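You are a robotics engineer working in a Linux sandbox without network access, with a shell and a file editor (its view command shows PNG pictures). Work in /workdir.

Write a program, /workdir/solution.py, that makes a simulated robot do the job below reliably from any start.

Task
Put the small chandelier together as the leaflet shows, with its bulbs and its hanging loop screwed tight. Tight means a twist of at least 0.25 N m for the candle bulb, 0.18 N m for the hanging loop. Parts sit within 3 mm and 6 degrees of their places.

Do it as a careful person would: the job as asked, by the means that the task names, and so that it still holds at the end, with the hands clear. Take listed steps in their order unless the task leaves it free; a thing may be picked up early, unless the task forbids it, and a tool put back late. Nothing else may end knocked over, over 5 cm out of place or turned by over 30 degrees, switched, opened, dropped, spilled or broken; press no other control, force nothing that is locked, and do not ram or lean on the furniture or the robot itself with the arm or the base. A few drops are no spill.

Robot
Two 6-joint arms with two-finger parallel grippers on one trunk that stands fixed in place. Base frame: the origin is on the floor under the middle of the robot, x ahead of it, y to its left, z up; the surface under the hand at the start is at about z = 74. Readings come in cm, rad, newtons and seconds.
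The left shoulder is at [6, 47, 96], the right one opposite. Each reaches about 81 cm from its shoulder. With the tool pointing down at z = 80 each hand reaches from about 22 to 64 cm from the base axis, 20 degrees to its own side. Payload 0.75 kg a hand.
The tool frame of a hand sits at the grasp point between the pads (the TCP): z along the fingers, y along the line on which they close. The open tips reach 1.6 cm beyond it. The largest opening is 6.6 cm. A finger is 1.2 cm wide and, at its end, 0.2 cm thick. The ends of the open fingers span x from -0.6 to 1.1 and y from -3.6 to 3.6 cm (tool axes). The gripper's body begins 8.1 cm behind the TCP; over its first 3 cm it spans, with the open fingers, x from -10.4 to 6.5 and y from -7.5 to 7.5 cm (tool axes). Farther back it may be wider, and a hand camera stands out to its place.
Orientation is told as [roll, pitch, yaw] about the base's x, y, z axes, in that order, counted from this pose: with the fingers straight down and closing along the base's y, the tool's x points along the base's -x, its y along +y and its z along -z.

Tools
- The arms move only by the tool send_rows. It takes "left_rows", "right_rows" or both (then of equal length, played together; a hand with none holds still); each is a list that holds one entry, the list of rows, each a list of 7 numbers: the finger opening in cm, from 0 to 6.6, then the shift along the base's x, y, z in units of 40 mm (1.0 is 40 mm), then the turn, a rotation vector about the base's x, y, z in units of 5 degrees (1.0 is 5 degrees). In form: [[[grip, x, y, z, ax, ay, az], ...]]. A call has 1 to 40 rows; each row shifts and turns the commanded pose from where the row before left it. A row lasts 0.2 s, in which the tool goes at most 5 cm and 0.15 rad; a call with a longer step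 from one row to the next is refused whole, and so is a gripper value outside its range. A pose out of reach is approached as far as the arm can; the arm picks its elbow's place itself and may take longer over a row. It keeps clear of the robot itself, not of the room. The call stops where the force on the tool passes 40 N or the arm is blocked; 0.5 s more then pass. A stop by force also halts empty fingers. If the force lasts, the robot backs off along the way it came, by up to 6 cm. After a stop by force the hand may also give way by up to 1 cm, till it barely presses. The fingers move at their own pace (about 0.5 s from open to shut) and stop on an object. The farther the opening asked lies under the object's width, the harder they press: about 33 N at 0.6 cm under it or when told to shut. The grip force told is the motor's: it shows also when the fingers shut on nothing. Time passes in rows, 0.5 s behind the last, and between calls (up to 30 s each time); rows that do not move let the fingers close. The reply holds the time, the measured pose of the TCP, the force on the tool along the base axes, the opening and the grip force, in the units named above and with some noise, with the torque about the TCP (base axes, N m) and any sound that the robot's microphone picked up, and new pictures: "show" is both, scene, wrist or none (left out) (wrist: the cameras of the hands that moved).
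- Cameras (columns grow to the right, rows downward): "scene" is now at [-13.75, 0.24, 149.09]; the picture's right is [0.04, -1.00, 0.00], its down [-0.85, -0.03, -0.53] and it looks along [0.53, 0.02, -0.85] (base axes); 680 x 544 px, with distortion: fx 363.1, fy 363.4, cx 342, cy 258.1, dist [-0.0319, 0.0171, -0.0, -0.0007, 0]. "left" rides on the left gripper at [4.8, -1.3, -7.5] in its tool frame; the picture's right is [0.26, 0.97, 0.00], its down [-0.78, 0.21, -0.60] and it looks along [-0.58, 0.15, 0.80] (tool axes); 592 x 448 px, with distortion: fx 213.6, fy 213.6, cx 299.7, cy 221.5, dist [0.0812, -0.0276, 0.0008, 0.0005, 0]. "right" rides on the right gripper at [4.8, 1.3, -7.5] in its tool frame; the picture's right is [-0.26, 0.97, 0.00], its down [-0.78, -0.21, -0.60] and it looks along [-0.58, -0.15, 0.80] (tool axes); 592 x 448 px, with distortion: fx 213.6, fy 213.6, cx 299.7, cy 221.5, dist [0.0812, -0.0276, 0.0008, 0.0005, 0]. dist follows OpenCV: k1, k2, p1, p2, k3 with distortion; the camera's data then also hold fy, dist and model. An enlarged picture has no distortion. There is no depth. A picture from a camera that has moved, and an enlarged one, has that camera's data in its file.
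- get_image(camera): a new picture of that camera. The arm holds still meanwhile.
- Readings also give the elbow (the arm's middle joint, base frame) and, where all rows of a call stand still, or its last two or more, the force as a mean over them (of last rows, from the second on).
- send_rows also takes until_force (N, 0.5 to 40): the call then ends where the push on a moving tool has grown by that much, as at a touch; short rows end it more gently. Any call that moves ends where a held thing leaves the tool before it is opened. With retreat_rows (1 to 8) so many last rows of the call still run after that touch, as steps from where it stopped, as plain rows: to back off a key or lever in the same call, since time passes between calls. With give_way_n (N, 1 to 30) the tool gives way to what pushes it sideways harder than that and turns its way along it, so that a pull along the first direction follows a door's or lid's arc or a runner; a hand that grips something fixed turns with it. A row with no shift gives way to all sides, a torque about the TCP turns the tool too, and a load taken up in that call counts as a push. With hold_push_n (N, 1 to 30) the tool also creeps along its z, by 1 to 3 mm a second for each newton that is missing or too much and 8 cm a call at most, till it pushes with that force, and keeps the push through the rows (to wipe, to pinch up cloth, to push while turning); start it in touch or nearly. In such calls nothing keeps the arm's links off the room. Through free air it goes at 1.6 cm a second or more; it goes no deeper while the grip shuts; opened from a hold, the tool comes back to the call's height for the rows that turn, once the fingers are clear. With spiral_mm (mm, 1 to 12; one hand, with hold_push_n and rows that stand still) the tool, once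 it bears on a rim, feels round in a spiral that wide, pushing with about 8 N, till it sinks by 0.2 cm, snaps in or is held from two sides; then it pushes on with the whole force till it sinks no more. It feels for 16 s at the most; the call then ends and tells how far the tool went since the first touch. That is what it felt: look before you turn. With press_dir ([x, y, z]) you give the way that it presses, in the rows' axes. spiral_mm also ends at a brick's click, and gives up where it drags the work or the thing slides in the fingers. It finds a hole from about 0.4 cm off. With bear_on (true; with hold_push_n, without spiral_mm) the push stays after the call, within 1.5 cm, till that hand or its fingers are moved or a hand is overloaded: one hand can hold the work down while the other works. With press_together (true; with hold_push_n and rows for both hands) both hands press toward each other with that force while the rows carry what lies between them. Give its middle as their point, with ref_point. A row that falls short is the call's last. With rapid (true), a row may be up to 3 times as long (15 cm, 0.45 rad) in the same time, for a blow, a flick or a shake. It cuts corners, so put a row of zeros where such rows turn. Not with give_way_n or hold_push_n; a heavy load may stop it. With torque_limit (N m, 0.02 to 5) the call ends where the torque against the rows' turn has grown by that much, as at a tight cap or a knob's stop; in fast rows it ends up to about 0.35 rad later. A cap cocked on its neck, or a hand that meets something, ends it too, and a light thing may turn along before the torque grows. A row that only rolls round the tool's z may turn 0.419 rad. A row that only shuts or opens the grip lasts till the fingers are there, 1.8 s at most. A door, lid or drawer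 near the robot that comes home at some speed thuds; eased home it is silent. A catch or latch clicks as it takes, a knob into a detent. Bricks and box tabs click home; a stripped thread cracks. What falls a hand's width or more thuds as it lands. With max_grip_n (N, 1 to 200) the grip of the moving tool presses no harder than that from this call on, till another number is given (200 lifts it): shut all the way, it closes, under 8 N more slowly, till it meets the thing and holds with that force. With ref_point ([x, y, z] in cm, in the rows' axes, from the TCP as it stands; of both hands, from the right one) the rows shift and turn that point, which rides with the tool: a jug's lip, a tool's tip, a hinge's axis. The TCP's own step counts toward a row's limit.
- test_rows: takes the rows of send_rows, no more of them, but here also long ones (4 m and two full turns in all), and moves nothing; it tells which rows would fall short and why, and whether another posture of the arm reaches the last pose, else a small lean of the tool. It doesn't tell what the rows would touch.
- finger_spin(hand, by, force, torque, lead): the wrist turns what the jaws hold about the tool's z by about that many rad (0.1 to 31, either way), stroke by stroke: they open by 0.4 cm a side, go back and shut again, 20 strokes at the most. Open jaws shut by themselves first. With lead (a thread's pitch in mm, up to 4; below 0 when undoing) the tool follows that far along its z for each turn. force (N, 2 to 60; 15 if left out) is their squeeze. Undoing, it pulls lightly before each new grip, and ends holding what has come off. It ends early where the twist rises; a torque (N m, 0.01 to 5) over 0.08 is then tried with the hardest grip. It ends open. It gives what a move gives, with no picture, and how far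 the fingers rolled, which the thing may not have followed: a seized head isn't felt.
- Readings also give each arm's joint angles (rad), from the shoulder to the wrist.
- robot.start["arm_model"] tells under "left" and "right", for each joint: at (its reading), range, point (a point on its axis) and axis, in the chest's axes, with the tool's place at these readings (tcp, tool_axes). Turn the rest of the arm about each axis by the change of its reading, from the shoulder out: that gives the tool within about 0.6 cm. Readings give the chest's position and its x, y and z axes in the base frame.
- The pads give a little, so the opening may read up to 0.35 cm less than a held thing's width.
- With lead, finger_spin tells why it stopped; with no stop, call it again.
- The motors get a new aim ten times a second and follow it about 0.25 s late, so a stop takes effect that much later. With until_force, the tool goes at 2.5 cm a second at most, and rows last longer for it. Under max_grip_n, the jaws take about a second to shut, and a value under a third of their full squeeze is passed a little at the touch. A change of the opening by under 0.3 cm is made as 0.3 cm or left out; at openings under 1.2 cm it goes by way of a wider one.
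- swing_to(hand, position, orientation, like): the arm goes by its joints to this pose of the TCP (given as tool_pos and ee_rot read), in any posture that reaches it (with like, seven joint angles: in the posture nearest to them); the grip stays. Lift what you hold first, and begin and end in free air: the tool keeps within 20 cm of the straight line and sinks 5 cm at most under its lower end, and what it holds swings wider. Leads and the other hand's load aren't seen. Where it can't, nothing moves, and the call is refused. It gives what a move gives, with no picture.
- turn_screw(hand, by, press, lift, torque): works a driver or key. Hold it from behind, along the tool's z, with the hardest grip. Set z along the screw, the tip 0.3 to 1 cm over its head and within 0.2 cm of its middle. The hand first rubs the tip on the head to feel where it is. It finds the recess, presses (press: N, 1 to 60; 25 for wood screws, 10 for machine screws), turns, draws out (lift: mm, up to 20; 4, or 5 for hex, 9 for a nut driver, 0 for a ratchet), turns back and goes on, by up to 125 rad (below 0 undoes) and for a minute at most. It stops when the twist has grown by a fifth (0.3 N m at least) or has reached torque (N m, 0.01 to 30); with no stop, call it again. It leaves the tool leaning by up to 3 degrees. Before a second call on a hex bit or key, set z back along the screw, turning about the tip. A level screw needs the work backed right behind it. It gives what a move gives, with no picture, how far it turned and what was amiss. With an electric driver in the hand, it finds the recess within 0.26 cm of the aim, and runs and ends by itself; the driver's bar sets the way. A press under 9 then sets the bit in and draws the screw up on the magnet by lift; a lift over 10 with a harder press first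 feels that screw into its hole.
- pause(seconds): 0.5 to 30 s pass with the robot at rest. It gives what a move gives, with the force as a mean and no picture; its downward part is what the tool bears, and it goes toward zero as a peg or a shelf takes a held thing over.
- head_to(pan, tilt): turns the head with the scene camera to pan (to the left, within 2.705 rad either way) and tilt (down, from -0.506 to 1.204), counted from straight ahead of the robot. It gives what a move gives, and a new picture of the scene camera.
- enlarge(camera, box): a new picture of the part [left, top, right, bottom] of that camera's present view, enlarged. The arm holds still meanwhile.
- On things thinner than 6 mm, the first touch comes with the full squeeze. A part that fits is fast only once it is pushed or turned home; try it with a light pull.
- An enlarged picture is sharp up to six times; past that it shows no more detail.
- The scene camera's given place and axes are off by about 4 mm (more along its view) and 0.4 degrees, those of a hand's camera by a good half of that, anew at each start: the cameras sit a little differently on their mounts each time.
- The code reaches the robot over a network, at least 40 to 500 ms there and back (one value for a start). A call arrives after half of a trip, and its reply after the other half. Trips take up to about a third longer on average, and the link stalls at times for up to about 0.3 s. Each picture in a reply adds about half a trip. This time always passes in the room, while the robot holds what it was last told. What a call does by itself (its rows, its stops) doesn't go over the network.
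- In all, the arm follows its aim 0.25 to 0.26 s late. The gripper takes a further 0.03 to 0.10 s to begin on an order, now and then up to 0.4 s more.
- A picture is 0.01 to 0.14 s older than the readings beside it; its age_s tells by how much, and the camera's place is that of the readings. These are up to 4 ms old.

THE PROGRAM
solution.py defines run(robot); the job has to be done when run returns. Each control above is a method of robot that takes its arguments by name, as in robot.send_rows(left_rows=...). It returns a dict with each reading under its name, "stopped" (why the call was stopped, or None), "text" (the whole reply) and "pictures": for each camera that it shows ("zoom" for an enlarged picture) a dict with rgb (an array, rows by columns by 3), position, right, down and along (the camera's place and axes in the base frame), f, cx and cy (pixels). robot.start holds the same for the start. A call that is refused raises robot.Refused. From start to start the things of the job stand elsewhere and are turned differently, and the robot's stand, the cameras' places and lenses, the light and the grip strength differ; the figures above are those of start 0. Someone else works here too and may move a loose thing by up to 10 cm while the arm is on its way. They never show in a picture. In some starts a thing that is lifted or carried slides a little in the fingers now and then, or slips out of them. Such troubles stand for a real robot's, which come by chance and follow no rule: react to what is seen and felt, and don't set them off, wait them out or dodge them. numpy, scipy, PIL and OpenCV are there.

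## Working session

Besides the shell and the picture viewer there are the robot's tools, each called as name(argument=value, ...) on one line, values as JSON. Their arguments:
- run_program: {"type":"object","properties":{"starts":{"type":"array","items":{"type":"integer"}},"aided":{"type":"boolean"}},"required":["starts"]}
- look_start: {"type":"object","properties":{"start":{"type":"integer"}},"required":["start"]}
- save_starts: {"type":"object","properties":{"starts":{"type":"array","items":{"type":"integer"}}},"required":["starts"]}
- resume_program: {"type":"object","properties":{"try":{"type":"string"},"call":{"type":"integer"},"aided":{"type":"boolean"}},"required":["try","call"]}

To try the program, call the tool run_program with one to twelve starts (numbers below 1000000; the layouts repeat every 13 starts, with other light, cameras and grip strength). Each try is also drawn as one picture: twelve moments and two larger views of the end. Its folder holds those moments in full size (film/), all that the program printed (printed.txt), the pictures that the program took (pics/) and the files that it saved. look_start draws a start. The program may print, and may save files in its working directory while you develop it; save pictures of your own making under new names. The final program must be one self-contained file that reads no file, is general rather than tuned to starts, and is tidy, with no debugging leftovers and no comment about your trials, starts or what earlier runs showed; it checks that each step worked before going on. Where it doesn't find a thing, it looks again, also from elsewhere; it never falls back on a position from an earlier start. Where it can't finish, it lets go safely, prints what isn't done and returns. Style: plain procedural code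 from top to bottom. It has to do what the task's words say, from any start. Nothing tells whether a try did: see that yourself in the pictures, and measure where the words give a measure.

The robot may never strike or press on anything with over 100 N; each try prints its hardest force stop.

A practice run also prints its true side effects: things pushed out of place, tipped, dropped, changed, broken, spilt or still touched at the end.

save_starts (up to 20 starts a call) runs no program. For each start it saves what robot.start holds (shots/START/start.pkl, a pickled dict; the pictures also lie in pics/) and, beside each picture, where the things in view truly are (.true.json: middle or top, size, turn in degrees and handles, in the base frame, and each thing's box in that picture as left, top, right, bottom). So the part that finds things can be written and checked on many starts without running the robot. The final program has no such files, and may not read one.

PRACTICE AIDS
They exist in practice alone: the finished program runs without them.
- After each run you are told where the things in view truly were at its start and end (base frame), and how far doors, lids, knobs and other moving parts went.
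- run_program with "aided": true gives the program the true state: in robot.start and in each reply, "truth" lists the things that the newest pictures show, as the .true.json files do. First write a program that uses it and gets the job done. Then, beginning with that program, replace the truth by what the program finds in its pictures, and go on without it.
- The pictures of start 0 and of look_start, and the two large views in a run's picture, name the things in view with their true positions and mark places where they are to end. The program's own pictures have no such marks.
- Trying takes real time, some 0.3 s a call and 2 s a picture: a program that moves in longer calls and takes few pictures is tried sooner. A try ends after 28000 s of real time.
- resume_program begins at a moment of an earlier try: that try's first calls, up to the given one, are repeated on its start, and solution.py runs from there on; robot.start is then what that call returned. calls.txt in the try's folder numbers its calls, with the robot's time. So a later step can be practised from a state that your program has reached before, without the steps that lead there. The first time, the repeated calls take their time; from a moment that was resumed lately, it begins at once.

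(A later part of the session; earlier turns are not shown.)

```bash
cd /workdir && cat src/g_plan.py src/h_slots.py
```

```text
# ---------------------------------------------------------------- clear ways and grasps

ROOM = np.array([(x, y, z) for x, z in ((17.5, 83), (17.5, 80), (17.5, 77), (15, 83), (12, 83), (9, 83)) for y in np.arange(-60, 61, 1.5)]
                + [(x, 67, z) for x in range(10, 95, 3) for z in range(76, 125, 3)], float)
ARM_MARGINS = np.array([0, 0.1, 0, 0.1, 0.7, 0.7, 0.7, 0.4, 1.5])
PINCH = {"frame": (6.7, 0.7, 1.91), "sleeve": (6.3, 0.4, 2.78), "collar": (0.85, 1.0, 4.77), "loop": (1.0, 0.95, 2.37),
         "cup": (1.1, 0.9, 5.56), "bulb": (4.33, 0.5, 3.29), "shade": (8.2, 0.4, 5.95), "ring": (4.71, 0.05, 0.64)}
LEANS = (0, 20, -20, 32, -32, 41, -41, -48, 55, -55, 64, -64, 75, -75, 90, -90, 106, -106, 120, -120, 133, -133, 140, -140)
STAND_OFF, LIFT = 5.5, 2.5


def surroundings(arm, skip=()):
    """Points on all that an arm must keep clear of."""
    points = [apply(where(t), SKINS[t["kind"]]) for t in THINGS if not any(among(n, [arm, *skip]) for n in lineage(t))]
    return cKDTree(np.vstack(points + [ROOM]))


def load_of(arm):
    """Points, in the tool's axes, on what the hand holds."""
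    held = [apply(inverse(arm["T"]) @ where(t), SKINS[t["kind"]]) for t in THINGS if among(arm, lineage(t))]
    return np.vstack(held + [np.zeros((0, 3))])


def distances(shape, points):
    """How far each convex solid of a shape is from the nearest point, up to a few cm."""
    found = []
    for s in shape:
        near = points[norm(points - apply(s["T"], s["middle"])) < s["radius"] + 3.5]
        found.append((apply(inverse(s["T"]), near) @ s["planes"][:, :3].T + s["planes"][:, 3]).max(1).min(initial=9.0))
    return np.array(found)


def clearance(arm, q, width, world, load=()):
    """The room to spare round the hand, the forearm and the load at joint angles q."""
    T, shape = pose_at(arm, q), arm_shape(arm["hand"], q, width)
    points = apply(inverse(T), world.data)
    points = points[(points[:, 2] < 5) & ((points[:, 2] < -12) | (points[:, 0] ** 2 + points[:, 1] ** 2 < 220))]
    above = np.array([apply(T @ s["T"], s["corners"])[:, 2].min() - TABLE for s in shape])
    spare = (np.minimum(distances(shape, points), np.where(ARM_MARGINS, above, 0.2 + 5 * above)) - ARM_MARGINS).min()
    if len(load):
        load = apply(T, load[::1 + len(load) // 400])
        spare = min(spare, world.query(load, distance_upper_bound=3)[0].min() - 0.3, load[:, 2].min() - TABLE + 0.5)
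    return spare


def travel_length(a, b):
    return np.sqrt((((a - b) * LEVERS) ** 2).sum(-1))


def raised(arm, q, height, back=0.0):
    """Joint angles for the tool so much higher, drawn toward the shoulder as far as its reach demands."""
    T, inward = pose_at(arm, q), -rz(q[0])[:, 0]
    tries = (joints_to(arm, shifted(T, height * UP + more * inward)) for more in back + np.arange(0, 16, 1.0))
    return next((q for q in tries if within_range(q)), None)


def route(arm, start, goal, width, world, load, wanted=1.6):
    """The shortest clear way between two sets of joint angles, by raised stops; None where there is none."""
    stops = [raised(arm, q, height, back) for q in (start, goal, (start + goal) / 2)
             for height in (0.5, 3, 7, 12, 17, 23) for back in (0, 7, 16)]
    stops = np.array([start, goal] + [q for q in stops if q is not None])
    ends = np.array([clearance(arm, q, width, world, load) for q in (start, goal)])

    def is_clear(a, b):
        steps = np.linspace(a, b, int(travel_length(a, b) / 1.8) + 2)
        return all(clearance(arm, q, width, world, load) >= min(wanted, *(ends - 0.3 + 0.12 * travel_length(stops[:2], q)))
                   for q in steps[np.argsort(np.arange(len(steps)) % 5, kind="stable")])

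    costs, cleared = travel_length(stops[:, None], stops[None]) + 6, set()
    for _ in range(400):
        before, way = dijkstra(costs, indices=0, return_predecessors=True)[1], [1]
        if before[1] < 0:
            break
        while way[0]:
            way.insert(0, before[way[0]])
        for i, j in zip(way, way[1:]):
            if (i, j) not in cleared and not is_clear(stops[i], stops[j]):
                costs[i, j] = 0
                if j != 1 and not is_clear(stops[j], stops[j]):
                    costs[:, j] = 0
                break
            cleared.add((i, j))
        else:
            return stops[way[1:]]
    return route(arm, start, goal, width, world, load, wanted - 0.8) if wanted > 0.5 else None


def grasp_pose(kind, lean, skew=0, higher=0.0, shallower=0.0):
    """The tool's pose in a part's axes: the jaws across its axis, the fingers leaning away from it."""
    height, depth, _ = PINCH[kind]
    return (pose((0, 0, height + higher), rx(skew * DEG) @ ry(np.pi + lean * DEG))
            @ pose((-0.15 * abs(np.sign(lean)), 0, shallower - depth)))


def opening_for(kind, grasp):
    taper = 0.7 * max(0, apply(grasp, (0, 0, 1.2))[2] - 5.2) if kind == "bulb" else 0
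    return min(OPEN, PINCH[kind][2] + 1.3 + 3.5 * abs(grasp[2, 1]) - taper)


def stand_off(tool, height=STAND_OFF):
    """The pose from which the open jaws come down round a part."""
    return shifted(tool, height * unit(UP - tool[:3, 1] * tool[2, 1]))


def comfort(q):
    """A penalty for a nearly straight elbow or wrist and for joints near their ends."""
    return -np.maximum(0, 1 - np.minimum(q - JOINT_LOW, JOINT_HIGH - q) / [0.2, 0.2, 0.45, 0.8, 0.45, 0.4]) ** 2 @ [.5, .5, .5, .5, .8, .5]


def best_hold(arm, kind, T, grasp, world, rise=LIFT, spins=None):
    """The best spin of a grasp for a part at T, with room to lift it by rise and to raise the open hand.

    Gives a rating of up to 1 and the spun grasp, or None.
    """
    options, opening = [], opening_for(kind, grasp)
    level = heading(T[2, :2]) if abs(T[2, 2]) < 0.99 else -heading(T[:3, 0])
    for spin in level / DEG + np.arange(0, 360, 12) if spins is None else spins:
        spun = pose(R=rz(spin * DEG)) @ grasp
        tool, joints = T @ spun, []
        for U in (tool, shifted(tool, rise * UP), stand_off(tool)):
            joints.append(joints_to(arm, U) if tool[2, 2] < -0.1 and abs(tool[2, 1]) < 0.57 else JOINT_LOW)
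            if not within_range(joints[-1], 0.03):
                break
        else:
            ease = 1 + min(comfort(q) for q in joints) - 0.5 * (1 + tool[2, 2]) - 1.5 * abs(tool[2, 1]) - abs(grasp[2, 1])
            options.append((ease + 0.1 * min(0, tool[2, 0]), spun, joints))
    best = None
    for ease, spun, joints in sorted(options, key=lambda option: -option[0]):
        if best and ease <= best[0]:
            break
        spare = 1.2
        for q in joints:
            spare = min(spare, clearance(arm, q, opening, world)) if spare > 0.1 else spare
        if spare > 0.1 and (not best or ease - (1.2 - spare) ** 2 > best[0]):
            best = (ease - (1.2 - spare) ** 2, spun)
    return best


def rise_for(thing):
    """How far a part must be lifted to come clear of the table and of any peg that it is on."""
    others = np.vstack([apply(where(t), SKINS[t["kind"]]) for t in THINGS if t is not thing] + [ROOM])
    top = others[norm((others - middle_of(thing))[:, :2]) < 1.1, 2].max(initial=TABLE)
    return max(LIFT, top + HOVER - apply(where(thing), SKINS[thing["kind"]])[:, 2].min())


def over_ring(kind, T, grasp):
    """Whether the jaws have to come down on either side of the loop's ring."""
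    return kind == "loop" and T[2, 2] > 0.95 and grasp[2, 2] < -0.9


def best_pick(arm, thing, grasp, world):
    kind, T = thing["kind"], where(thing)
    return best_hold(arm, kind, T, grasp, world, rise_for(thing), (0, 180) if over_ring(kind, T, grasp) else None)


def best_repick(arm, kind, T, grasp, world):
    """As best_pick, for a part that is yet to be set down at T and may be spun anyhow there."""
    if not over_ring(kind, T, grasp):
        return best_hold(arm, kind, T, grasp, world)
    holds = [best_hold(arm, kind, T, grasp, world, LIFT, (spin, spin + 180)) for spin in range(0, 180, 30)]
    return (np.mean([hold[0] if hold else -4 for hold in holds]), grasp) if any(holds) else None


def best_put(arm, kind, place, grasp, world):
    """As best_hold, for setting a part at a place. The loop goes on from above, and rights itself on the table."""
    if kind == "loop" and place["T"][2, 2] > 0.95:
        lean = np.arctan2(grasp[2, 0], -grasp[2, 2]) / DEG
        if abs(lean) > (1 if "slot" in place else 65):
            return None
        grasp = grasp_pose(kind, np.clip(np.round(lean), -46, 40))
    return best_hold(arm, kind, place["T"], grasp, world, place.get("rise", LIFT))


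def free_places(thing, avoid=()):
    """Resting poses for a part at open spots: some for each arm and some between them."""
    kind = thing["kind"]
    spots = np.array([(x, y) for x in range(26, 69, 2) for y in range(-52, 53, 2)], float)
    taken = [apply(where(t), SKINS[t["kind"]])[:, :2] for t in THINGS if t is not thing]
    size = norm(SKINS[kind] - MIDDLES[kind]).max() if kind in ("bulb", "loop") else PINCH[kind][2] / 2
    room = cKDTree(np.vstack(taken + list(avoid))).query(spots)[0] - size
    spots, room = spots[room > 2.5], np.minimum(room[room > 2.5], 9)
    reaches = np.array([norm(spots - shoulder(hand)[:2]) for hand in HANDS])
    whim = np.random.default_rng(len(STATE["tried"])).random(len(spots)) * 0.3 * len(STATE["tried"])
    detour, chosen = 0.03 * norm(spots - middle_of(thing)[:2]) + whim, []
    for own, other in (reaches, reaches[::-1]):
        for awkward in (0.3 * np.maximum(np.abs(own - 42) - 6, 0), np.maximum(own - 53, 0) + 0.7 * np.maximum(other - 62, 0)):
            fresh = (spot for spot in spots[np.argsort(awkward + detour - room)] if all(norm(spot - s) > 6 for s in chosen))
            for _, spot in zip(range(2), fresh):
                chosen.append(spot)
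    rests = RESTS[kind][:1] + [T for T in TUMBLED[kind] if T[2, 2] > 0.95 or (abs(T[2, 2]) < 0.1 and where(thing)[2, 2] < 0.5)]
    rests = [pose(R=rz(a)) @ T for T in rests for a in ([0] if T[2, 2] > 0.95 else np.arange(8) * np.pi / 4)]
    return [dict(T=shifted(T, np.r_[spot - apply(T, MIDDLES[kind])[:2], 0])) for spot in chosen for T in rests]


def manner(kind, hand, grasp):
    """What tells one way of holding a part from another, whatever its spin."""
    return kind, hand, round(np.arctan2(grasp[2, 0], -grasp[2, 2]) / DEG)


def plan_carry(thing, goals, stops, skip, holds=None):
    """The first carry of the cheapest chain of carries that takes a part to one of the goals, by way of the stops.

    The things in skip are taken to be out of the way. Gives None where there is no such chain.
    """
    kind, places = thing["kind"], [dict(T=where(thing)), *goals, *stops]
    worlds = {hand: surroundings(ARM[hand], [thing, *skip]) for hand in HANDS}
    holds = holds or [(hand, grasp_pose(kind, lean)) for hand in HANDS for lean in LEANS]
    count, tilts = len(places), np.arccos([0.9999 * place["T"][2, 2] for place in places])[:, None] / DEG
    likely = np.abs(tilts - np.arccos([-0.9999 * grasp[2, 2] for _, grasp in holds]) / DEG) < np.where(tilts < 20, 82, 54)
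    likely &= np.array([[norm((place["T"][:3, 3] - shoulder(hand))[:2]) < 80 for hand, _ in holds] for place in places])
    costs, rated = np.zeros((count + len(holds),) * 2), {}
    costs[:count, count:], costs[count:, :count] = 1.2 * likely, 1.2 * likely.T
    while goals:
        total, before = dijkstra(costs, indices=0, return_predecessors=True)
        way = [1 + int(np.argmin(total[1:1 + len(goals)]))]
        if total[way[0]] > 12:
            return None
        while way[0]:
            way.insert(0, int(before[way[0]]))
        fresh = [link for link in zip(way, way[1:]) if link not in rated]
        if not fresh:
            grasp, place, there = rated[0, way[1]][1], places[way[2]], rated[way[1], way[2]][1]
            return dict(thing=thing, arm=ARM[holds[way[1] - count][0]], cost=total[way[-1]], grasp=grasp, place=place,
                        there=there, tools=[where(thing) @ grasp, place["T"] @ there])
        i, j = fresh[0] if fresh[0][0] == 0 else fresh[-1]
        (hand, grasp), place = holds[max(i, j) - count], places[min(i, j)]
        if min(i, j) == 0:
            hold = best_pick(ARM[hand], thing, grasp, worlds[hand])
        elif i > j:
            hold = best_put(ARM[hand], kind, place, grasp, worlds[hand])
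        else:
            hold = best_repick(ARM[hand], kind, place["T"], grasp, worlds[hand])
        repeats = STATE["tried"].count(manner(kind, hand, grasp))
        rated[i, j], costs[i, j] = hold, 2.2 - hold[0] + 0.05 * min(repeats, 6) ** 2 if hold else 0
    return None


def plan_rough(thing, goals, skip):
    """As plan_carry, for a part that can only be had askew or off its middle; riskier grasps come in after troubles."""
    rng, rated, kind, T = np.random.default_rng(STATE["troubles"]), [], thing["kind"], where(thing)
    widest = [150, 62, 3.0, 0.6] if kind == "bulb" else [150, 15 if abs(T[2, 2]) > 0.85 else 35, 0.2 * PINCH[kind][0], 0.6]
    worlds = {hand: surroundings(ARM[hand], [t for t in skip if t is not thing]) for hand in HANDS
              if norm(middle_of(thing) - shoulder(hand)) < 84}
    for lean, skew, higher, shallower in rng.uniform([-1, -1, -1, 0], 1, (6000, 4)) ** [1, 1, 3, 2] * widest:
        grasp = grasp_pose(kind, lean, skew, min(higher, 2.3), shallower)
        beyond = max(0, apply(inverse(grasp), PINCH[kind][0] * UP)[2] - PINCH[kind][1])
        risk = 0.5 * abs(higher) + beyond * (1 + 5 * abs(grasp[2, 1]))
        holds = [(best_hold(ARM[hand], kind, T, grasp, world, 0), hand) for hand, world in worlds.items()
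                 if risk < 1.2 + 0.7 * STATE["troubles"]]
        rated += [(hold[0] - risk, hand, grasp) for hold, hand in holds if hold]
        if len(rated) > 60:
            break
    holds = [entry[1:] for entry in sorted(rated, key=lambda entry: -entry[0])[:4]]
    return plan_carry(thing, goals, (), skip, holds) if holds else None


# ---------------------------------------------------------------- where the frame has to stand

TRAIL = 20.7
FOOTPRINT = np.unique(np.round(SKINS["frame"][:, :2] * 1.5) / 1.5 @ [1, 1j])


def flat(T):
    return T[0, 3] + 1j * T[1, 3], heading(T[:3, 0])


def trailed(hub, yaw, k, goal):
    """Where the frame stands (a complex number and an angle) after its socket k was drawn straight to a goal."""
    bearing = yaw + k * 120 * DEG
    move = goal - hub - ARM_LENGTH * np.exp(1j * bearing)
    bearing = np.angle(move) - 2 * np.arctan(np.tan(wrap(np.angle(move) - bearing) / 2) * np.exp(-np.abs(move) / TRAIL))
    return goal - ARM_LENGTH * np.exp(1j * bearing), bearing - k * 120 * DEG


def socket_at(hub, yaw, k):
    return hub + ARM_LENGTH * np.exp(1j * (yaw + k * 120 * DEG))


def reaches_to(spot):
    return np.abs([spot - shoulder(hand)[:2] @ [1, 1j] for hand in HANDS])


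def out_of_reach(hub, yaw):
    """By how many cm a stand of the frame misses that one arm or the other gets at each screw from above."""
    screws = [hub] + [socket_at(hub, yaw, k) for k in range(3)]
    return np.max([np.maximum(np.abs(reaches_to(spot).min(0) - 42) - 12, 23 - spot.real) for spot in screws], 0)


def ways_to_stand(frame, free_sockets):
    """Ways of one or two drags (socket, goal) to a stand within reach, with the ground they need and the parts on it."""
    rng, count = np.random.default_rng(STATE["troubles"]), 300000
    stands, sockets, goals, costs = [flat(frame["T"])], rng.choice(free_sockets, (2, count)), [], 0
    for k, used in zip(sockets, (np.arange(count) % 3 > 0, True)):
        hub, yaw = stands[-1]
        move = used * (7 * rng.normal(size=(count, 2)) @ [1, 1j] + (34 - hub) * rng.random(count))
        goals.append(socket_at(hub, yaw, k) + move)
        reach = np.maximum(reaches_to(goals[-1]), reaches_to(goals[-1] - move)).min(0)
        pushed = -(move / np.exp(1j * (yaw + k * 120 * DEG))).real
        costs += used * (1 + 0.03 * np.abs(move) + 0.15 * np.maximum(pushed - 3, 0) + 0.06 * np.maximum(reach - 55, 0)
                         + 9 * ((reach > 73) | (goals[-1].real < 22.5)))
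        stands.append(trailed(hub, yaw, k, goals[-1]))
    costs += 3 * np.maximum(out_of_reach(*stands[-1]), 0) + 0.15 * np.maximum(out_of_reach(*stands[-1]), -2) + 0.08 * np.abs(stands[-1][0].imag)
    others = [thing for thing in THINGS if not among(frame, lineage(thing))]
    grounds = [apply(where(thing), SKINS[thing["kind"]][::3])[:, :2] for thing in others]
    ways = {}
    for i in np.r_[np.argsort(costs)[:60], rng.permutation(np.flatnonzero(costs < costs.min() + 2.5))[:340]]:
        passed, drags = stands[:1], [(k[i], goal[i]) for k, goal in zip(sockets, goals)][int(i % 3 == 0):]
        for k, goal in drags:
            passed += zip(*trailed(*passed[-1], k, np.linspace(socket_at(*passed[-1], k), goal, 16)[1:]))
        hub, yaw = passed[-1]
        swept = np.concatenate([h + FOOTPRINT[::2] * np.exp(1j * a) for h, a in passed[1:]] + [hub + 7 * np.exp(1j * RING)])
        swept = np.c_[swept.real, swept.imag]
        tree = cKDTree(swept)
        in_way = [t for t, ground in zip(others, grounds) if tree.query(ground, distance_upper_bound=2)[0].min() < 1.6]
        way = (costs[i] + sum(1 if t["kind"] in PINCH else 20 for t in in_way), drags[0], swept, in_way)
        sort = (drags[0][0], np.round(drags[0][1] / 8))
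        ways[sort] = min(way, ways.get(sort, way), key=lambda entry: entry[0])
    return [way[1:] for way in sorted(ways.values(), key=lambda entry: entry[0]) if way[0] < 20]


def plan_drag(frame, k, goal, skip):
    """The arm and the tool's poses for drawing a socket to a goal; None where no hand has room and reach for it."""
    start, rated = flat(frame["T"]), []
    spots = np.linspace(socket_at(*start, k), goal, 5)
    along = unit(np.array([(goal - spots[0]).real, (goal - spots[0]).imag]))
    stands = [pose((hub.real, hub.imag, TABLE), rz(yaw)) for hub, yaw in zip(*trailed(*start, k, spots))]
    own = np.vstack([apply(inverse(frame["T"]) @ where(t), SKINS[t["kind"]]) for t in THINGS if among(frame, lineage(t))])
    own = own[(norm(own[:, :2] - SOCKETS[k][:2, 3]) > 1.2) | (own[:, 2] < SEAT)]
    for arm in ARM.values():
        still = surroundings(arm, [frame, *skip]).data
        worlds = [cKDTree(np.vstack([still, apply(T, own)])) for T in stands]
        for lean in (0, 30, -30, 45, -45, 58, -58):
            tools, ratings = [], []
            for T, world in zip(stands, worlds):
                T = pose((T @ SOCKETS[k])[:3, 3])
                spins = heading(tools[-1][:3, 1]) / DEG - 90 + np.array([0, -9, 9, -18, 18]) if tools else None
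                hold = best_hold(arm, "frame", T, grasp_pose("frame", lean), world, 0, spins)
                if hold is None:
                    break
                tools.append(T @ hold[1])
                ratings.append(hold[0] + 0.3 * abs(tools[-1][:2, 1] @ along))
            else:
                grasp = inverse(frame["T"]) @ tools[0]
                cost = 0.05 * STATE["tried"].count(manner("frame", arm["hand"], grasp)) ** 2 - min(ratings)
                rated.append(dict(thing=frame, arm=arm, cost=cost, grasp=grasp, tools=tools, place=dict(T=stands[-1])))
    return min(rated, key=lambda move: move["cost"], default=None)


# ---------------------------------------------------------------- the places on the frame

HOVER = 2.0
ORDER = ("sleeve", "collar", "loop", "cup", "bulb", "shade")
THREADS = {"bulb": dict(length=0.9, lead=0.04, twist=0.25, handle="bulb"),
           "loop": dict(length=0.6, lead=0.021, twist=0.18, handle="ring")}
SQUEEZE = {"bulb": 25, "shade": 25}


def make_slots():
    """The places in the leaflet's order: where a part is let go, and how far above that it enters and is clear."""
    def slot(kind, T, height, entry, clear=0.0):
        return dict(kind=kind, T=T @ pose((0, 0, height)), entry=entry, clear=max(entry, clear))

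    return ([slot("sleeve", pose(), SEAT, ROD_TOP - SEAT), slot("collar", pose(), SEAT + 8, ROD_TOP - SEAT - 8),
             slot("loop", pose(), ROD_TOP - 0.6, 0.6)]
            + [slot("cup", S, SEAT, SOCKET_TOP - SEAT) for S in SOCKETS]
            + [slot("bulb", S, SOCKET_TOP - 0.48, 0.48) for S in SOCKETS]
            + [slot("shade", S, SEAT + 0.43, 1.25, 9.7) for S in SOCKETS])


def slots_for(kind):
    return [slot for slot in STATE["slots"] if slot["kind"] == kind]


def part_in(slot):
    return next((thing for thing in THINGS if thing.get("slot") is slot), None)


def is_slack(thing):
    return thing["kind"] in THREADS and not thing.get("tight")


def undone():
    return [slot for slot in STATE["slots"] if part_in(slot) is None or is_slack(part_in(slot))]


def loose_parts():
    return [thing for thing in THINGS if thing["kind"] in TUMBLED and thing.get("slot") is None]


def held_by(arm):
    return next((thing for thing in THINGS if thing["parent"] is arm), None)
```

```bash
cd /workdir && cat src/i_move.py
```

```text
# ---------------------------------------------------------------- moving a hand

def checked(reply):
    if reply["stopped"]:
        raise Trouble(reply["stopped"])


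def travel(arm, T, pace=3.5):
    """Take the tool to T by a clear way."""
    arm["drift"] = np.zeros(6)
    goal = joints_to(arm, T)
    way = route(arm, arm["q"], goal, max(arm["width"], arm["grip"]), surroundings(arm), load_of(arm))
    if way is None or not within_range(goal, -0.08):
        raise Trouble("found no clear way for the %s arm" % arm["hand"])
    if arm["adrift"]:
        swing(arm, arm["aim"])
    checked(drive(arm, way, pace))


def glide(arm, T, pace=1.2, free=True):
    """Move the tool straight to T."""
    step = gap(arm["T"], T)
    count = int(norm(step[:3]) / 1.5 + norm(step[3:]) / 0.15) + 1
    way = np.array([joints_to(arm, arm["T"] @ nudge(step * k / count)) for k in range(count + 1)])
    if np.abs(np.diff(way, axis=0)).max() > 1.2:
        raise Trouble("the %s wrist would flip" % arm["hand"])
    checked(drive(arm, way[1:], pace, free))


def creep(arm, T):
    """One cautious step of feedback toward T; a joint that has to turn back first takes up most of its play."""
    miss, (middle, play) = joints_to(arm, T) - arm["q"], lag_band(arm, arm["q"])
    sense, lag = np.sign(miss), joints_for(arm["hand"], arm["aim"]) - arm["q"] - middle
    push = np.maximum(sense * lag + np.maximum(0.7 * np.abs(miss), 0.1 * play), 0.6 * play + np.abs(miss))
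    lag = np.where(np.abs(miss) * LEVERS > 0.03, sense * push, lag)
    lag = np.clip(lag, -play - 1.0 / LEVERS, play + 1.0 / LEVERS)
    checked(send(arm, [chain(arm["hand"], arm["q"] + middle + lag)[0]]))


def settle(arm, T, tolerance, pace=0.5):
    """Glide to T and creep on until the tool is within the tolerance."""
    glide(arm, T, pace)
    for _ in range(7):
        if norm((arm["T"] - T)[:3, 3] * [1, 1, 0.5]) < tolerance:
            break
        creep(arm, T)
    trace("settled", None, _, (arm["T"] - T)[:3, 3]) if _ > 3 else 0
    if norm((arm["T"] - T)[:3, 3]) > 0.6:
        raise Trouble("the %s hand is held up" % arm["hand"])


def pressing(arm):
    """By how many cm the aim lies lower than it would need to for sinking freely."""
    middle, play = lag_band(arm, arm["q"])
    slack = np.clip(joints_for(arm["hand"], arm["aim"]) - arm["q"], middle - play, middle + play)
    return (chain(arm["hand"], arm["q"] + slack)[0] - arm["aim"])[2, 3]


def park(arm):
    goal = joints_for(arm["hand"], PARKED[arm["hand"]])
    if travel_length(arm["q"], goal) > 6:
        travel(arm, pose_at(arm, goal), 4.5)
        swing(arm, arm["aim"])


def set_grip(arm, width, force=200):
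    arm["grip"] = width
    send(arm, [arm["aim"]], max_grip_n=force)


def relax(arm):
    send(arm, [at_ease(arm)])


def roll(arm, angle, step, **options):
    """Turn the last joint alone, by step rad a row."""
    count = int(abs(angle) / step) + 1
    row = np.r_[arm["grip"], 0, 0, 0, arm["aim"][:3, 2] * angle / (5 * DEG) / count].tolist()
    return play_rows(arm, [row] * count, arm["aim"] @ pose(R=rz(angle)), **options)


def twist_in(arm, reply):
    """The torque against turning the tool forward."""
    return -arm["aim"][:3, 2] @ reply[arm["hand"] + "_wrist_torque"]


# ---------------------------------------------------------------- keeping track of things

def reparent(thing, parent):
    thing.update(T=(pose() if parent is None else inverse(where(parent))) @ where(thing), parent=parent, level=False)


def forget(thing):
    THINGS[:] = [other for other in THINGS if other is not thing]


def is_seen(thing, share=0.55):
    return thing["sighted"] >= 15 and thing["found"] >= share * thing["sighted"]


def observe(arm, views, loose):
    """Locate the hand and the loose things in the views, and learn from it about the arm."""
    arm["drift"] = np.zeros(6)
    arm["T"], arm["spread"] = pose_at(arm, arm["q"]), spread(0.25, 0.6)
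    free = [arm] + loose + [view["eye"] for view in views[1:]]
    priors = [n["T"] for n in free]
    fixed = [thing for thing in landmarks() if not among(arm, lineage(thing))]
    search(arm, views[:1], fixed, everything(), 1000)
    for thing in loose:
        search(thing, views, family_of(thing), everything(), 1500)
    fit(free, views, landmarks(), everything(), priors, (5, 3, 2))
    for thing, prior in zip(loose, priors[1:]):
        if not is_seen(thing, 0.75 if thing["kind"] == "frame" else 0.88):
            scatter = np.random.default_rng(0).normal(size=(7, 6)) * np.linspace(0, 1.5, 7)[:, None]
            refit(thing, views, [prior @ nudge(thing["spread"] @ d) for d in scatter])
            fit(free, views, landmarks(), everything(), priors, (3, 2))
    counts, seen = [dict(found=thing["found"], sighted=thing["sighted"]) for thing in landmarks()], arm["T"]
    if all(q is None or travel_length(q, arm["q"]) > 10 for q, _, _ in arm["sightings"]):
        add_sighting(arm, arm["q"], views[0], fixed, everything())
        learn_errors(arm)
    model = pose_at(arm, arm["q"])
    arm["T"], arm["drift"] = seen, np.r_[seen[:3, 3] - model[:3, 3], turn_vector(seen[:3, :3] @ model[:3, :3].T)]
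    for thing, count in zip(landmarks(), counts):
        thing.update(count)
        if thing["parent"] is None and thing["sighted"] > 30 and not is_seen(thing, 0.25) and not among(thing, loose):
            thing["doubts"] = thing.get("doubts", 0) + 1
            STATE["stale"] |= thing["doubts"] < 3
            trace("DOUBT", None, thing["kind"], middle_of(thing), count)
    trace("obs", views, *[x for n, P in zip([arm] + loose, priors) for x in (n.get("kind", "")[:2], gap(P, n["T"]))], ["%d/%d" % (t["found"], t["sighted"]) for t in loose])


def play_in_jaws(thing, scale=1.0):
    """The uncertainty of a pinched part's pose: it slides and tips between the pads."""
    pinch = inverse(thing["T"]) @ pose((0, 0, 0.5))
    R, p = pinch[:3, :3], pinch[:3, 3]
    return np.block([[R, np.cross(p, R.T).T], [0 * R, R]]) @ spread([0.3, 0.1, 0.3], [3, 6, 3]) * scale


def look_at_load(arm, thing, also=()):
    """Locate the held part in the jaws, searching widely if it has slid. Tells whether it was seen."""
    views, before = [hand_view(arm), close_view(middle_of(thing))], thing["T"]
    thing["spread"] = play_in_jaws(thing)
    observe(arm, views, [thing, *also])
    if not is_seen(thing, 0.7):
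        thing["spread"] = play_in_jaws(thing, 2.5)
        tips = [turned(angle * DEG) for turned in (ry, rz) for angle in (-60, -40, -20, 0, 20, 40, 60)]
        refit(thing, views, [pose((0, 0, 0.5), R) @ pose((0, 0, -0.5)) @ before for R in tips])
        thing["spread"] = play_in_jaws(thing)
        observe(arm, views, [thing, *also])
    if not is_seen(thing):
        thing["T"] = before
    return is_seen(thing)


def resting(kind, T):
    """The pose in which a part comes to rest when it is let go on the table at T."""
    near = min(RESTS[kind] + TUMBLED[kind], key=lambda U: abs(np.arccos(0.9999 * U[2, 2]) - np.arccos(0.9999 * T[2, 2])))
    axis = 0 if abs(near[2, 2]) > 0.99 else 2
    near = pose(R=rz(heading(T[:3, axis]) - heading(near[:3, axis]))) @ near
    return shifted(near, (apply(T, MIDDLES[kind] * axis / 2) - apply(near, MIDDLES[kind] * axis / 2)) * [1, 1, 0])


def stand_at(frame, T, wide):
    frame.update(on_table("frame", pose((T[0, 3], T[1, 3], TABLE), rz(heading(T[:3, 0]))), wide))


def locate_frame(frame, view):
    """Follow the frame, with all that is on it, to where the view shows it."""
    others = [n for n in everything() if not among(frame, lineage(n))]
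    refit(frame, [view], [found["T"] @ A for found in find(view, "frame", 1, others) for A in ARMS])
    stand_at(frame, frame["T"], 0.15)


def missing_kinds():
    return [kind for kind, count in COUNTS.items() if len(things_of(kind)) < count]


def find_missing(view):
    """Look for what is missing: in the places that a part may have dropped into, on the table and on other things."""
    for slot in STATE["slots"]:
        if slot.get("begun") and part_in(slot) is None and slot["kind"] in missing_kinds():
            thing = node(slot["T"], spread(0.1, [2, 2, 0.1]), things_of("frame")[0], SHAPES[slot["kind"]], kind=slot["kind"], slot=slot)
            fit([thing], [view], [thing], everything() + [thing], reaches=(4, 2))
            if is_seen(thing, 0.7) and sits_well(thing, slot):
                THINGS.append(thing)
    for kind in missing_kinds():
        lying = RESTS[kind] + TUMBLED.get(kind, [])
        for rests, least in ((lying, 0.62), (PERCHES.get(kind), 0.6), (lying, 0.45)):
            THINGS.extend(find(view, kind, COUNTS[kind] - len(things_of(kind)), everything(), rests, least))


def is_gone(thing, view):
    """Whether the view clearly does not show the thing where it is thought to be."""
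    before, thing["spread"] = thing["T"], spread(0.15, 2)
    fit([thing], [view], [thing], everything(), reaches=(4, 2))
    thing["T"] = before
    if thing.get("level"):
        thing["spread"] = on_table(thing["kind"], before)["spread"]
    return thing["sighted"] >= 15 and not is_seen(thing)


def refresh():
    """With the arms parked, find again whatever is not where it was thought to be; if need be, from the hands."""
    view = overview()
    for frame in things_of("frame"):
        locate_frame(frame, view)
    for thing in landmarks():
        if thing["kind"] != "frame" and (thing["parent"] is None or ("slot" in thing and is_slack(thing))) and is_gone(thing, view):
            trace("lost", None, thing["kind"], middle_of(thing), thing["found"], thing["sighted"])
            forget(thing)
    find_missing(view)
    for thing in [thing for thing in THINGS if "slot" in thing and is_gone(thing, view)]:
        trace("unseen", None, thing["kind"], middle_of(thing), thing["found"], thing["sighted"])
        for fallen in find(view, thing["kind"], 1, everything(), RESTS[thing["kind"]] + TUMBLED[thing["kind"]], 0.55):
            forget(thing)
            THINGS.append(fallen)
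    trace("refreshed", [view], missing_kinds())
    for hand, arm in ARM.items():
        for q in SURVEY_JOINTS * [-SIDE[hand], 1, 1, -SIDE[hand], 1, -SIDE[hand]]:
            if missing_kinds():
                travel(arm, pose_at(arm, q))
                view = hand_view(arm)
                observe(arm, [view], [])
                find_missing(view)
        park(arm)
    STATE["stale"] = False


# ---------------------------------------------------------------- handling the parts

def approach(arm, thing, grasp, loose):
    """Bring the open jaws round a thing, after a look from close by that it is still there."""
    park(ARM[OTHER[arm["hand"]]])
    planned, arm["grip"] = where(thing) @ grasp, opening_for(thing["kind"], grasp)
    travel(arm, stand_off(planned))
    observe(arm, [hand_view(arm)], loose)
    if not is_seen(thing, 0.75) or not thing.get("level"):
        views = [hand_view(arm), close_view(planned[:3, 3])]
        if thing["parent"] is None:
            settle_pose(thing, views)
        observe(arm, views, loose)
    moved = gap(planned, where(thing) @ grasp)
    if STATE["stale"] or not is_seen(thing) or norm(moved[:3]) > 1.2 or norm(moved[3:]) > 20 * DEG:
        raise Trouble("the %s or a thing near it is not where it was" % thing["kind"])
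    settle(arm, stand_off(where(thing) @ grasp, 3.4 if thing["kind"] == "shade" else 2.2), 0.18, pace=1.0)
    settle(arm, where(thing) @ grasp, 0.12)


def pinch(arm, kind):
    """Shut the jaws and check that they hold such a thing."""
    opening, width = arm["grip"], PINCH[kind][2]
    set_grip(arm, 0, SQUEEZE.get(kind, 200))
    trace("pinched", None, kind, arm["width"]) if not width - 0.4 < arm["width"] < width else 0
    if not 0.3 * width < arm["width"] < opening - 0.4:
        set_grip(arm, opening)
        raise Trouble("the jaws missed the " + kind)


def let_go(arm, thing, opening):
    """Open the jaws without a jerk and raise the hand."""
    relax(arm)
    if thing["parent"] is arm:
        reparent(thing, None)
    set_grip(arm, opening)
    glide(arm, stand_off(arm["T"], 0.8), 0.4)
    glide(arm, stand_off(arm["T"], STAND_OFF - 0.8))


def true_hold(arm, thing, place, there):
    """The grasp as it truly is, spun to suit the place; None where the part lies too badly in the jaws for it."""
    grasp = inverse(thing["T"])
    M = there[:3, :3] @ grasp[:3, :3].T
    spun = pose(R=rz(np.arctan2(M[1, 0] - M[0, 1], M[0, 0] + M[1, 1]))) @ grasp
    off, tool = gap(there, spun), place["T"] @ spun
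    reached = all(within_range(joints_to(arm, shifted(tool, h * UP)), -0.02) for h in (0, place.get("rise", LIFT)))
    if reached and norm(off[:3]) < 0.6 and norm(off[3:]) < 5 * DEG:
        return spun
    hold = best_hold(arm, thing["kind"], place["T"], grasp, surroundings(arm), place.get("rise", LIFT))
    return hold[1] if hold else None


def set_down(arm, thing, place, there):
    kind = thing["kind"]
    travel(arm, shifted(place["T"] @ there, (LIFT + 0.5) * UP))
    hold = true_hold(arm, thing, place, there) if look_at_load(arm, thing) else None
    if STATE["stale"]:
        raise Trouble("something has been moved")
    tool = place["T"] @ (there if hold is None else hold)
    tool = shifted(tool, (TABLE - apply(tool @ thing["T"], SKINS[kind])[:, 2].min()) * UP)
    if norm(gap(arm["T"], tool)[3:]) > 15 * DEG:
        travel(arm, shifted(tool, LIFT * UP))
    glide(arm, shifted(tool, 0.6 * UP), 0.6)
    glide(arm, shifted(tool, -0.15 * UP), 0.3, free=False)
    let_go(arm, thing, min(OPEN, max(arm["width"], PINCH[kind][2]) + 1.3))
    thing.update(on_table(kind, resting(kind, thing["T"]), 0.7))
    views = [hand_view(arm), close_view(middle_of(thing))]
    observe(arm, views, [thing])
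    if not is_seen(thing, 0.8):
        settle_pose(thing, views)
        observe(arm, views, [thing])
    if not is_seen(thing, 0.65):
        raise Trouble("the %s did not stay where it was set down" % kind)


def off_slot(thing, slot):
    """How far a part's foot is from its place, along the frame's axes, and by how much it leans."""
    D = inverse(things_of("frame")[0]["T"] @ slot["T"]) @ where(thing)
    return D[:3, 3], np.arccos(min(D[2, 2], 1))


def sits_well(thing, slot):
    offset, lean = off_slot(thing, slot)
    if is_slack(thing):
        return norm(offset * [1, 1, 0.7]) < 0.33 and lean < 12 * DEG
    return norm(offset * [1, 1, 0.7]) < 0.25 + 0.02 * STATE["troubles"] and lean < 5.5 * DEG


def mount(arm, thing, place, there):
    """Thread the held part onto its peg, lower it, let go and check that it sits."""
    frame, slot, kind = things_of("frame")[0], place["slot"], thing["kind"]
    if kind == "loop":
        there = there @ pose(R=rz(0.1 - ROLL_END - joints_to(arm, place["T"] @ there)[5]))
    travel(arm, shifted(place["T"] @ there, place["rise"] * UP))

    def above(height):
        return frame["T"] @ slot["T"] @ pose((0, 0, height)) @ there

    def look():
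        stand_at(frame, frame["T"], 0.15)
        hold = true_hold(arm, thing, place, there) if look_at_load(arm, thing, [frame]) and is_seen(frame, 0.5) else None
        if hold is None:
            raise Trouble("the %s cannot be lined up with its place" % kind)
        return hold

    slot["begun"], there = True, look()
    if norm(gap(arm["T"], above(0))[3:]) > 15 * DEG:
        travel(arm, above(place["rise"]))
        there = look()
    settle(arm, above(slot["clear"] + 0.7), 0.2)
    if slot["clear"] > slot["entry"]:
        glide(arm, above(slot["entry"] + 0.7), 0.6, free=False)
    for _ in range(4):
        there = look()
        if enter(arm, thing, slot, above):
            break
        glide(arm, above(slot["entry"] + 1.2), 0.5, free=False)
        glide(arm, above(slot["entry"] + 0.7), 0.5)
    else:
        raise Trouble("the %s does not go on" % kind)
    lower(arm, thing, slot, above)
    if kind == "loop":
        thing["slot"] = slot
        return turn_in(arm, thing, slot)
    let_go(arm, thing, opening_for(kind, there))
    offset = off_slot(thing, slot)[0]
    lean = 3 if is_slack(thing) or offset[2] > 0.5 else 0.5
    thing.update(T=frame["T"] @ slot["T"] @ pose(offset * [0.5, 0.5, offset[2] > 0.5]),
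                 spread=spread([0.1, 0.1, 0.15 + abs(offset[2])], [lean, lean, 0.1]))
    observe(arm, [hand_view(arm), close_view(middle_of(thing))], [thing, frame])
    trace("RESULT", None, kind, off_slot(thing, slot)[0], off_slot(thing, slot)[1] / DEG)
    if not is_seen(thing, 0.5) or not sits_well(thing, slot):
        raise Trouble("the %s does not sit in its place" % kind)
    reparent(thing, frame)
    thing["slot"] = slot


def enter(arm, thing, slot, above):
    """Creep down onto the peg, feeling round in small circles once the part bears on it. Tells whether it went on."""
    borne = 0
    for _ in range(40):
        offset = off_slot(thing, slot)[0]
        trace("  in", None, _, offset - slot["entry"] * UP, pressing(arm)) if borne or offset[2] < slot["entry"] - 0.28 else 0
        if offset[2] < slot["entry"] - 0.28:
            return True
        borne += pressing(arm) > 0.5
        if borne > 16:
            break
        aside = 0.018 * borne * rz(0.7 * borne)[:, 0]
        lined_up = norm(offset[:2]) < 0.07 or offset[2] > slot["entry"] + 0.35
        down = 0.0 if pressing(arm) > 0.9 else 0.15 if lined_up or offset[2] < slot["entry"] else 0.04
        creep(arm, shifted(above(offset[2] - down), aside))
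    return False


def lower(arm, thing, slot, above):
    """Bring the part down its peg, centring it on the last stretch, until it bears on its seat."""
    if slot["entry"] > 2:
        glide(arm, above(1.0 if thing["kind"] == "sleeve" else 0.2), 0.5, free=False)
    for _ in range(18):
        offset = off_slot(thing, slot)[0]
        if pressing(arm) > (0.35 if offset[2] < 0.35 else 0.9):
            break
        creep(arm, above(offset[2] - (0.2 if norm(offset[:2]) < 0.12 or offset[2] < 0.1 else 0.06)))
    trace("down", None, _, *off_slot(thing, slot), pressing(arm))


def carry(move):
    thing, arm, grasp, place = move["thing"], move["arm"], move["grasp"], move["place"]
    trace("CARRY", None, thing["kind"], arm["hand"], middle_of(thing), "->", place["T"][:3, 3], "lean", np.arctan2(grasp[2, 0], -grasp[2, 2]) / DEG, grasp[2, 1])
    approach(arm, thing, grasp, [thing])
    pinch(arm, thing["kind"])
    thing["came_from"] = (dict(T=where(thing)), grasp)
    reparent(thing, arm)
    thing["T"] = shifted(thing["T"], -apply(thing["T"], (0, 0, PINCH[thing["kind"]][0])) * [0, 1, 0])
    glide(arm, shifted(arm["T"], rise_for(thing) * UP), 0.8)
    (mount if "slot" in place else set_down)(arm, thing, place, move["there"])


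def drag(move):
    """Draw the frame along by a socket."""
    frame, arm, tools = move["thing"], move["arm"], move["tools"]
    trace("DRAG", None, arm["hand"], tools[0][:3, 3], tools[-1][:3, 3], flat(move["place"]["T"]))
    approach(arm, frame, move["grasp"], [frame])
    pinch(arm, "frame")
    learnt = dict(lag=arm["lag"], rub=arm["rub"])
    try:
        for A, B in zip(tools, tools[1:] + tools[-1:]):
            count = int(norm(gap(A, B)[:3]) / 1.6) + 1
            for k in range(1, count + 1):
                glide(arm, A @ nudge(gap(A, B) * k / count), 0.6)
    finally:
        arm.update(learnt)
    stand_at(frame, move["place"]["T"], 0.7)
    let_go(arm, frame, opening_for("frame", move["grasp"]))
    observe(arm, [hand_view(arm), close_view(middle_of(frame), 22)], [frame])
    stand_at(frame, frame["T"], 0.15)
    if not is_seen(frame, 0.6):
        raise Trouble("the frame did not follow")


# ---------------------------------------------------------------- screwing

ROLL_END, SCREW_OPENING = 2.8, 4.8


def from_above(arm, thing, slot):
    """The tool's pose round a part on its thread, rolled as far back as the wrist and the loop's ring allow."""
    T = things_of("frame")[0]["T"] @ slot["T"]
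    D = inverse(T) @ where(thing)
    tool = T @ pose((0, 0, D[2, 3]), rz(heading(D[:3, 0]))) @ grasp_pose(THREADS[thing["kind"]]["handle"], 0)
    back = joints_to(arm, tool)[5] + ROLL_END
    return tool @ pose(R=rz(-back + (back % np.pi if thing["kind"] == "loop" else 0)))


def stroke(arm, free_run, wanted):
    """Turn the pinched part on as far as the wrist goes, slowly once its free run is over. Tells whether it got tight."""
    brisk_until, twist, feeling = min(arm["q"][5] + free_run, ROLL_END), 0.0, 0
    for _ in range(25):
        if feeling > 0 or twist > 0.12:
            reply = roll(arm, np.clip((wanted - twist) / 3, 0.015, 0.05), 0.03, max_grip_n=200)
        elif arm["q"][5] < brisk_until - 0.3:
            reply = roll(arm, brisk_until - arm["q"][5], 0.2, torque_limit=0.15)
        else:
            reply = roll(arm, ROLL_END - arm["q"][5], 0.07, torque_limit=0.12)
        twist, feeling = twist_in(arm, reply) - arm["idle"], 4 if reply["stopped"] else feeling - 1
        if twist > wanted:
            twist = np.mean([twist_in(arm, call("pause", seconds=0.5)) for _ in range(2)]) - arm["idle"]
        trace("  rolled", None, arm["q"][5], twist, arm["width"]) if twist > 0.1 else 0
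        if twist > wanted or arm["q"][5] > ROLL_END - 0.2:
            break
    return twist > wanted


def turn_in(arm, thing, slot):
    """Screw a part in stroke by stroke, beginning with the jaws round it, until it is down and tight."""
    frame, kind = things_of("frame")[0], thing["kind"]
    thread = THREADS[kind]
    for _ in range(18):
        if thing["parent"] is not arm:
            pinch(arm, thread["handle"])
            glide(arm, shifted(arm["T"], -0.4 * UP), free=False)
        before, start = inverse(frame["T"] @ slot["T"]) @ where(thing), arm["q"][5]
        tight = stroke(arm, (thread["length"] + before[2, 3]) / thread["lead"] - 3, thread["twist"] + 0.09)
        turned = arm["q"][5] - start
        depth = min(-before[2, 3] + thread["lead"] * turned, thread["length"])
        thing.update(parent=frame, T=slot["T"] @ pose((0, 0, -depth), rz(heading(before[:3, 0]) - turned)),
                     spread=spread([0.03, 0.03, 0.2], [1, 1, 15 if kind == "loop" else 0.1]))
        relax(arm)
        set_grip(arm, SCREW_OPENING)
        stand_at(frame, frame["T"], 0.3)
        observe(arm, [hand_view(arm), close_view(middle_of(thing), 12)], [frame, thing])
        depth = -off_slot(thing, slot)[0][2]
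        trace("STROKE", None, kind, turned, depth, tight, arm["idle"])
        if not is_seen(thing, 0.5):
            raise Trouble("the %s has come off its thread" % kind)
        if tight and depth > thread["length"] - 0.25:
            thing["tight"] = True
            return glide(arm, stand_off(arm["T"]), free=False)
        tool = from_above(arm, thing, slot)
        reply = roll(arm, joints_to(arm, tool)[5] - arm["q"][5], 0.4)
        checked(reply)
        arm["idle"] = max(0.035, 0.7 * arm["idle"] - 0.3 * twist_in(arm, reply))
        settle(arm, tool, 0.1)
    raise Trouble("the %s does not get tight" % kind)


def screw_home(slot):
    frame, thing = things_of("frame")[0], part_in(slot)
    arm = min(ARM.values(), key=lambda arm: norm(middle_of(thing) - shoulder(arm["hand"])))
    thing["spread"] = spread([0.1, 0.1, 0.3], [3, 3, 10 if thing["kind"] == "loop" else 0.1])
    approach(arm, thing, inverse(where(thing)) @ from_above(arm, thing, slot), [frame, thing])
    turn_in(arm, thing, slot)
```

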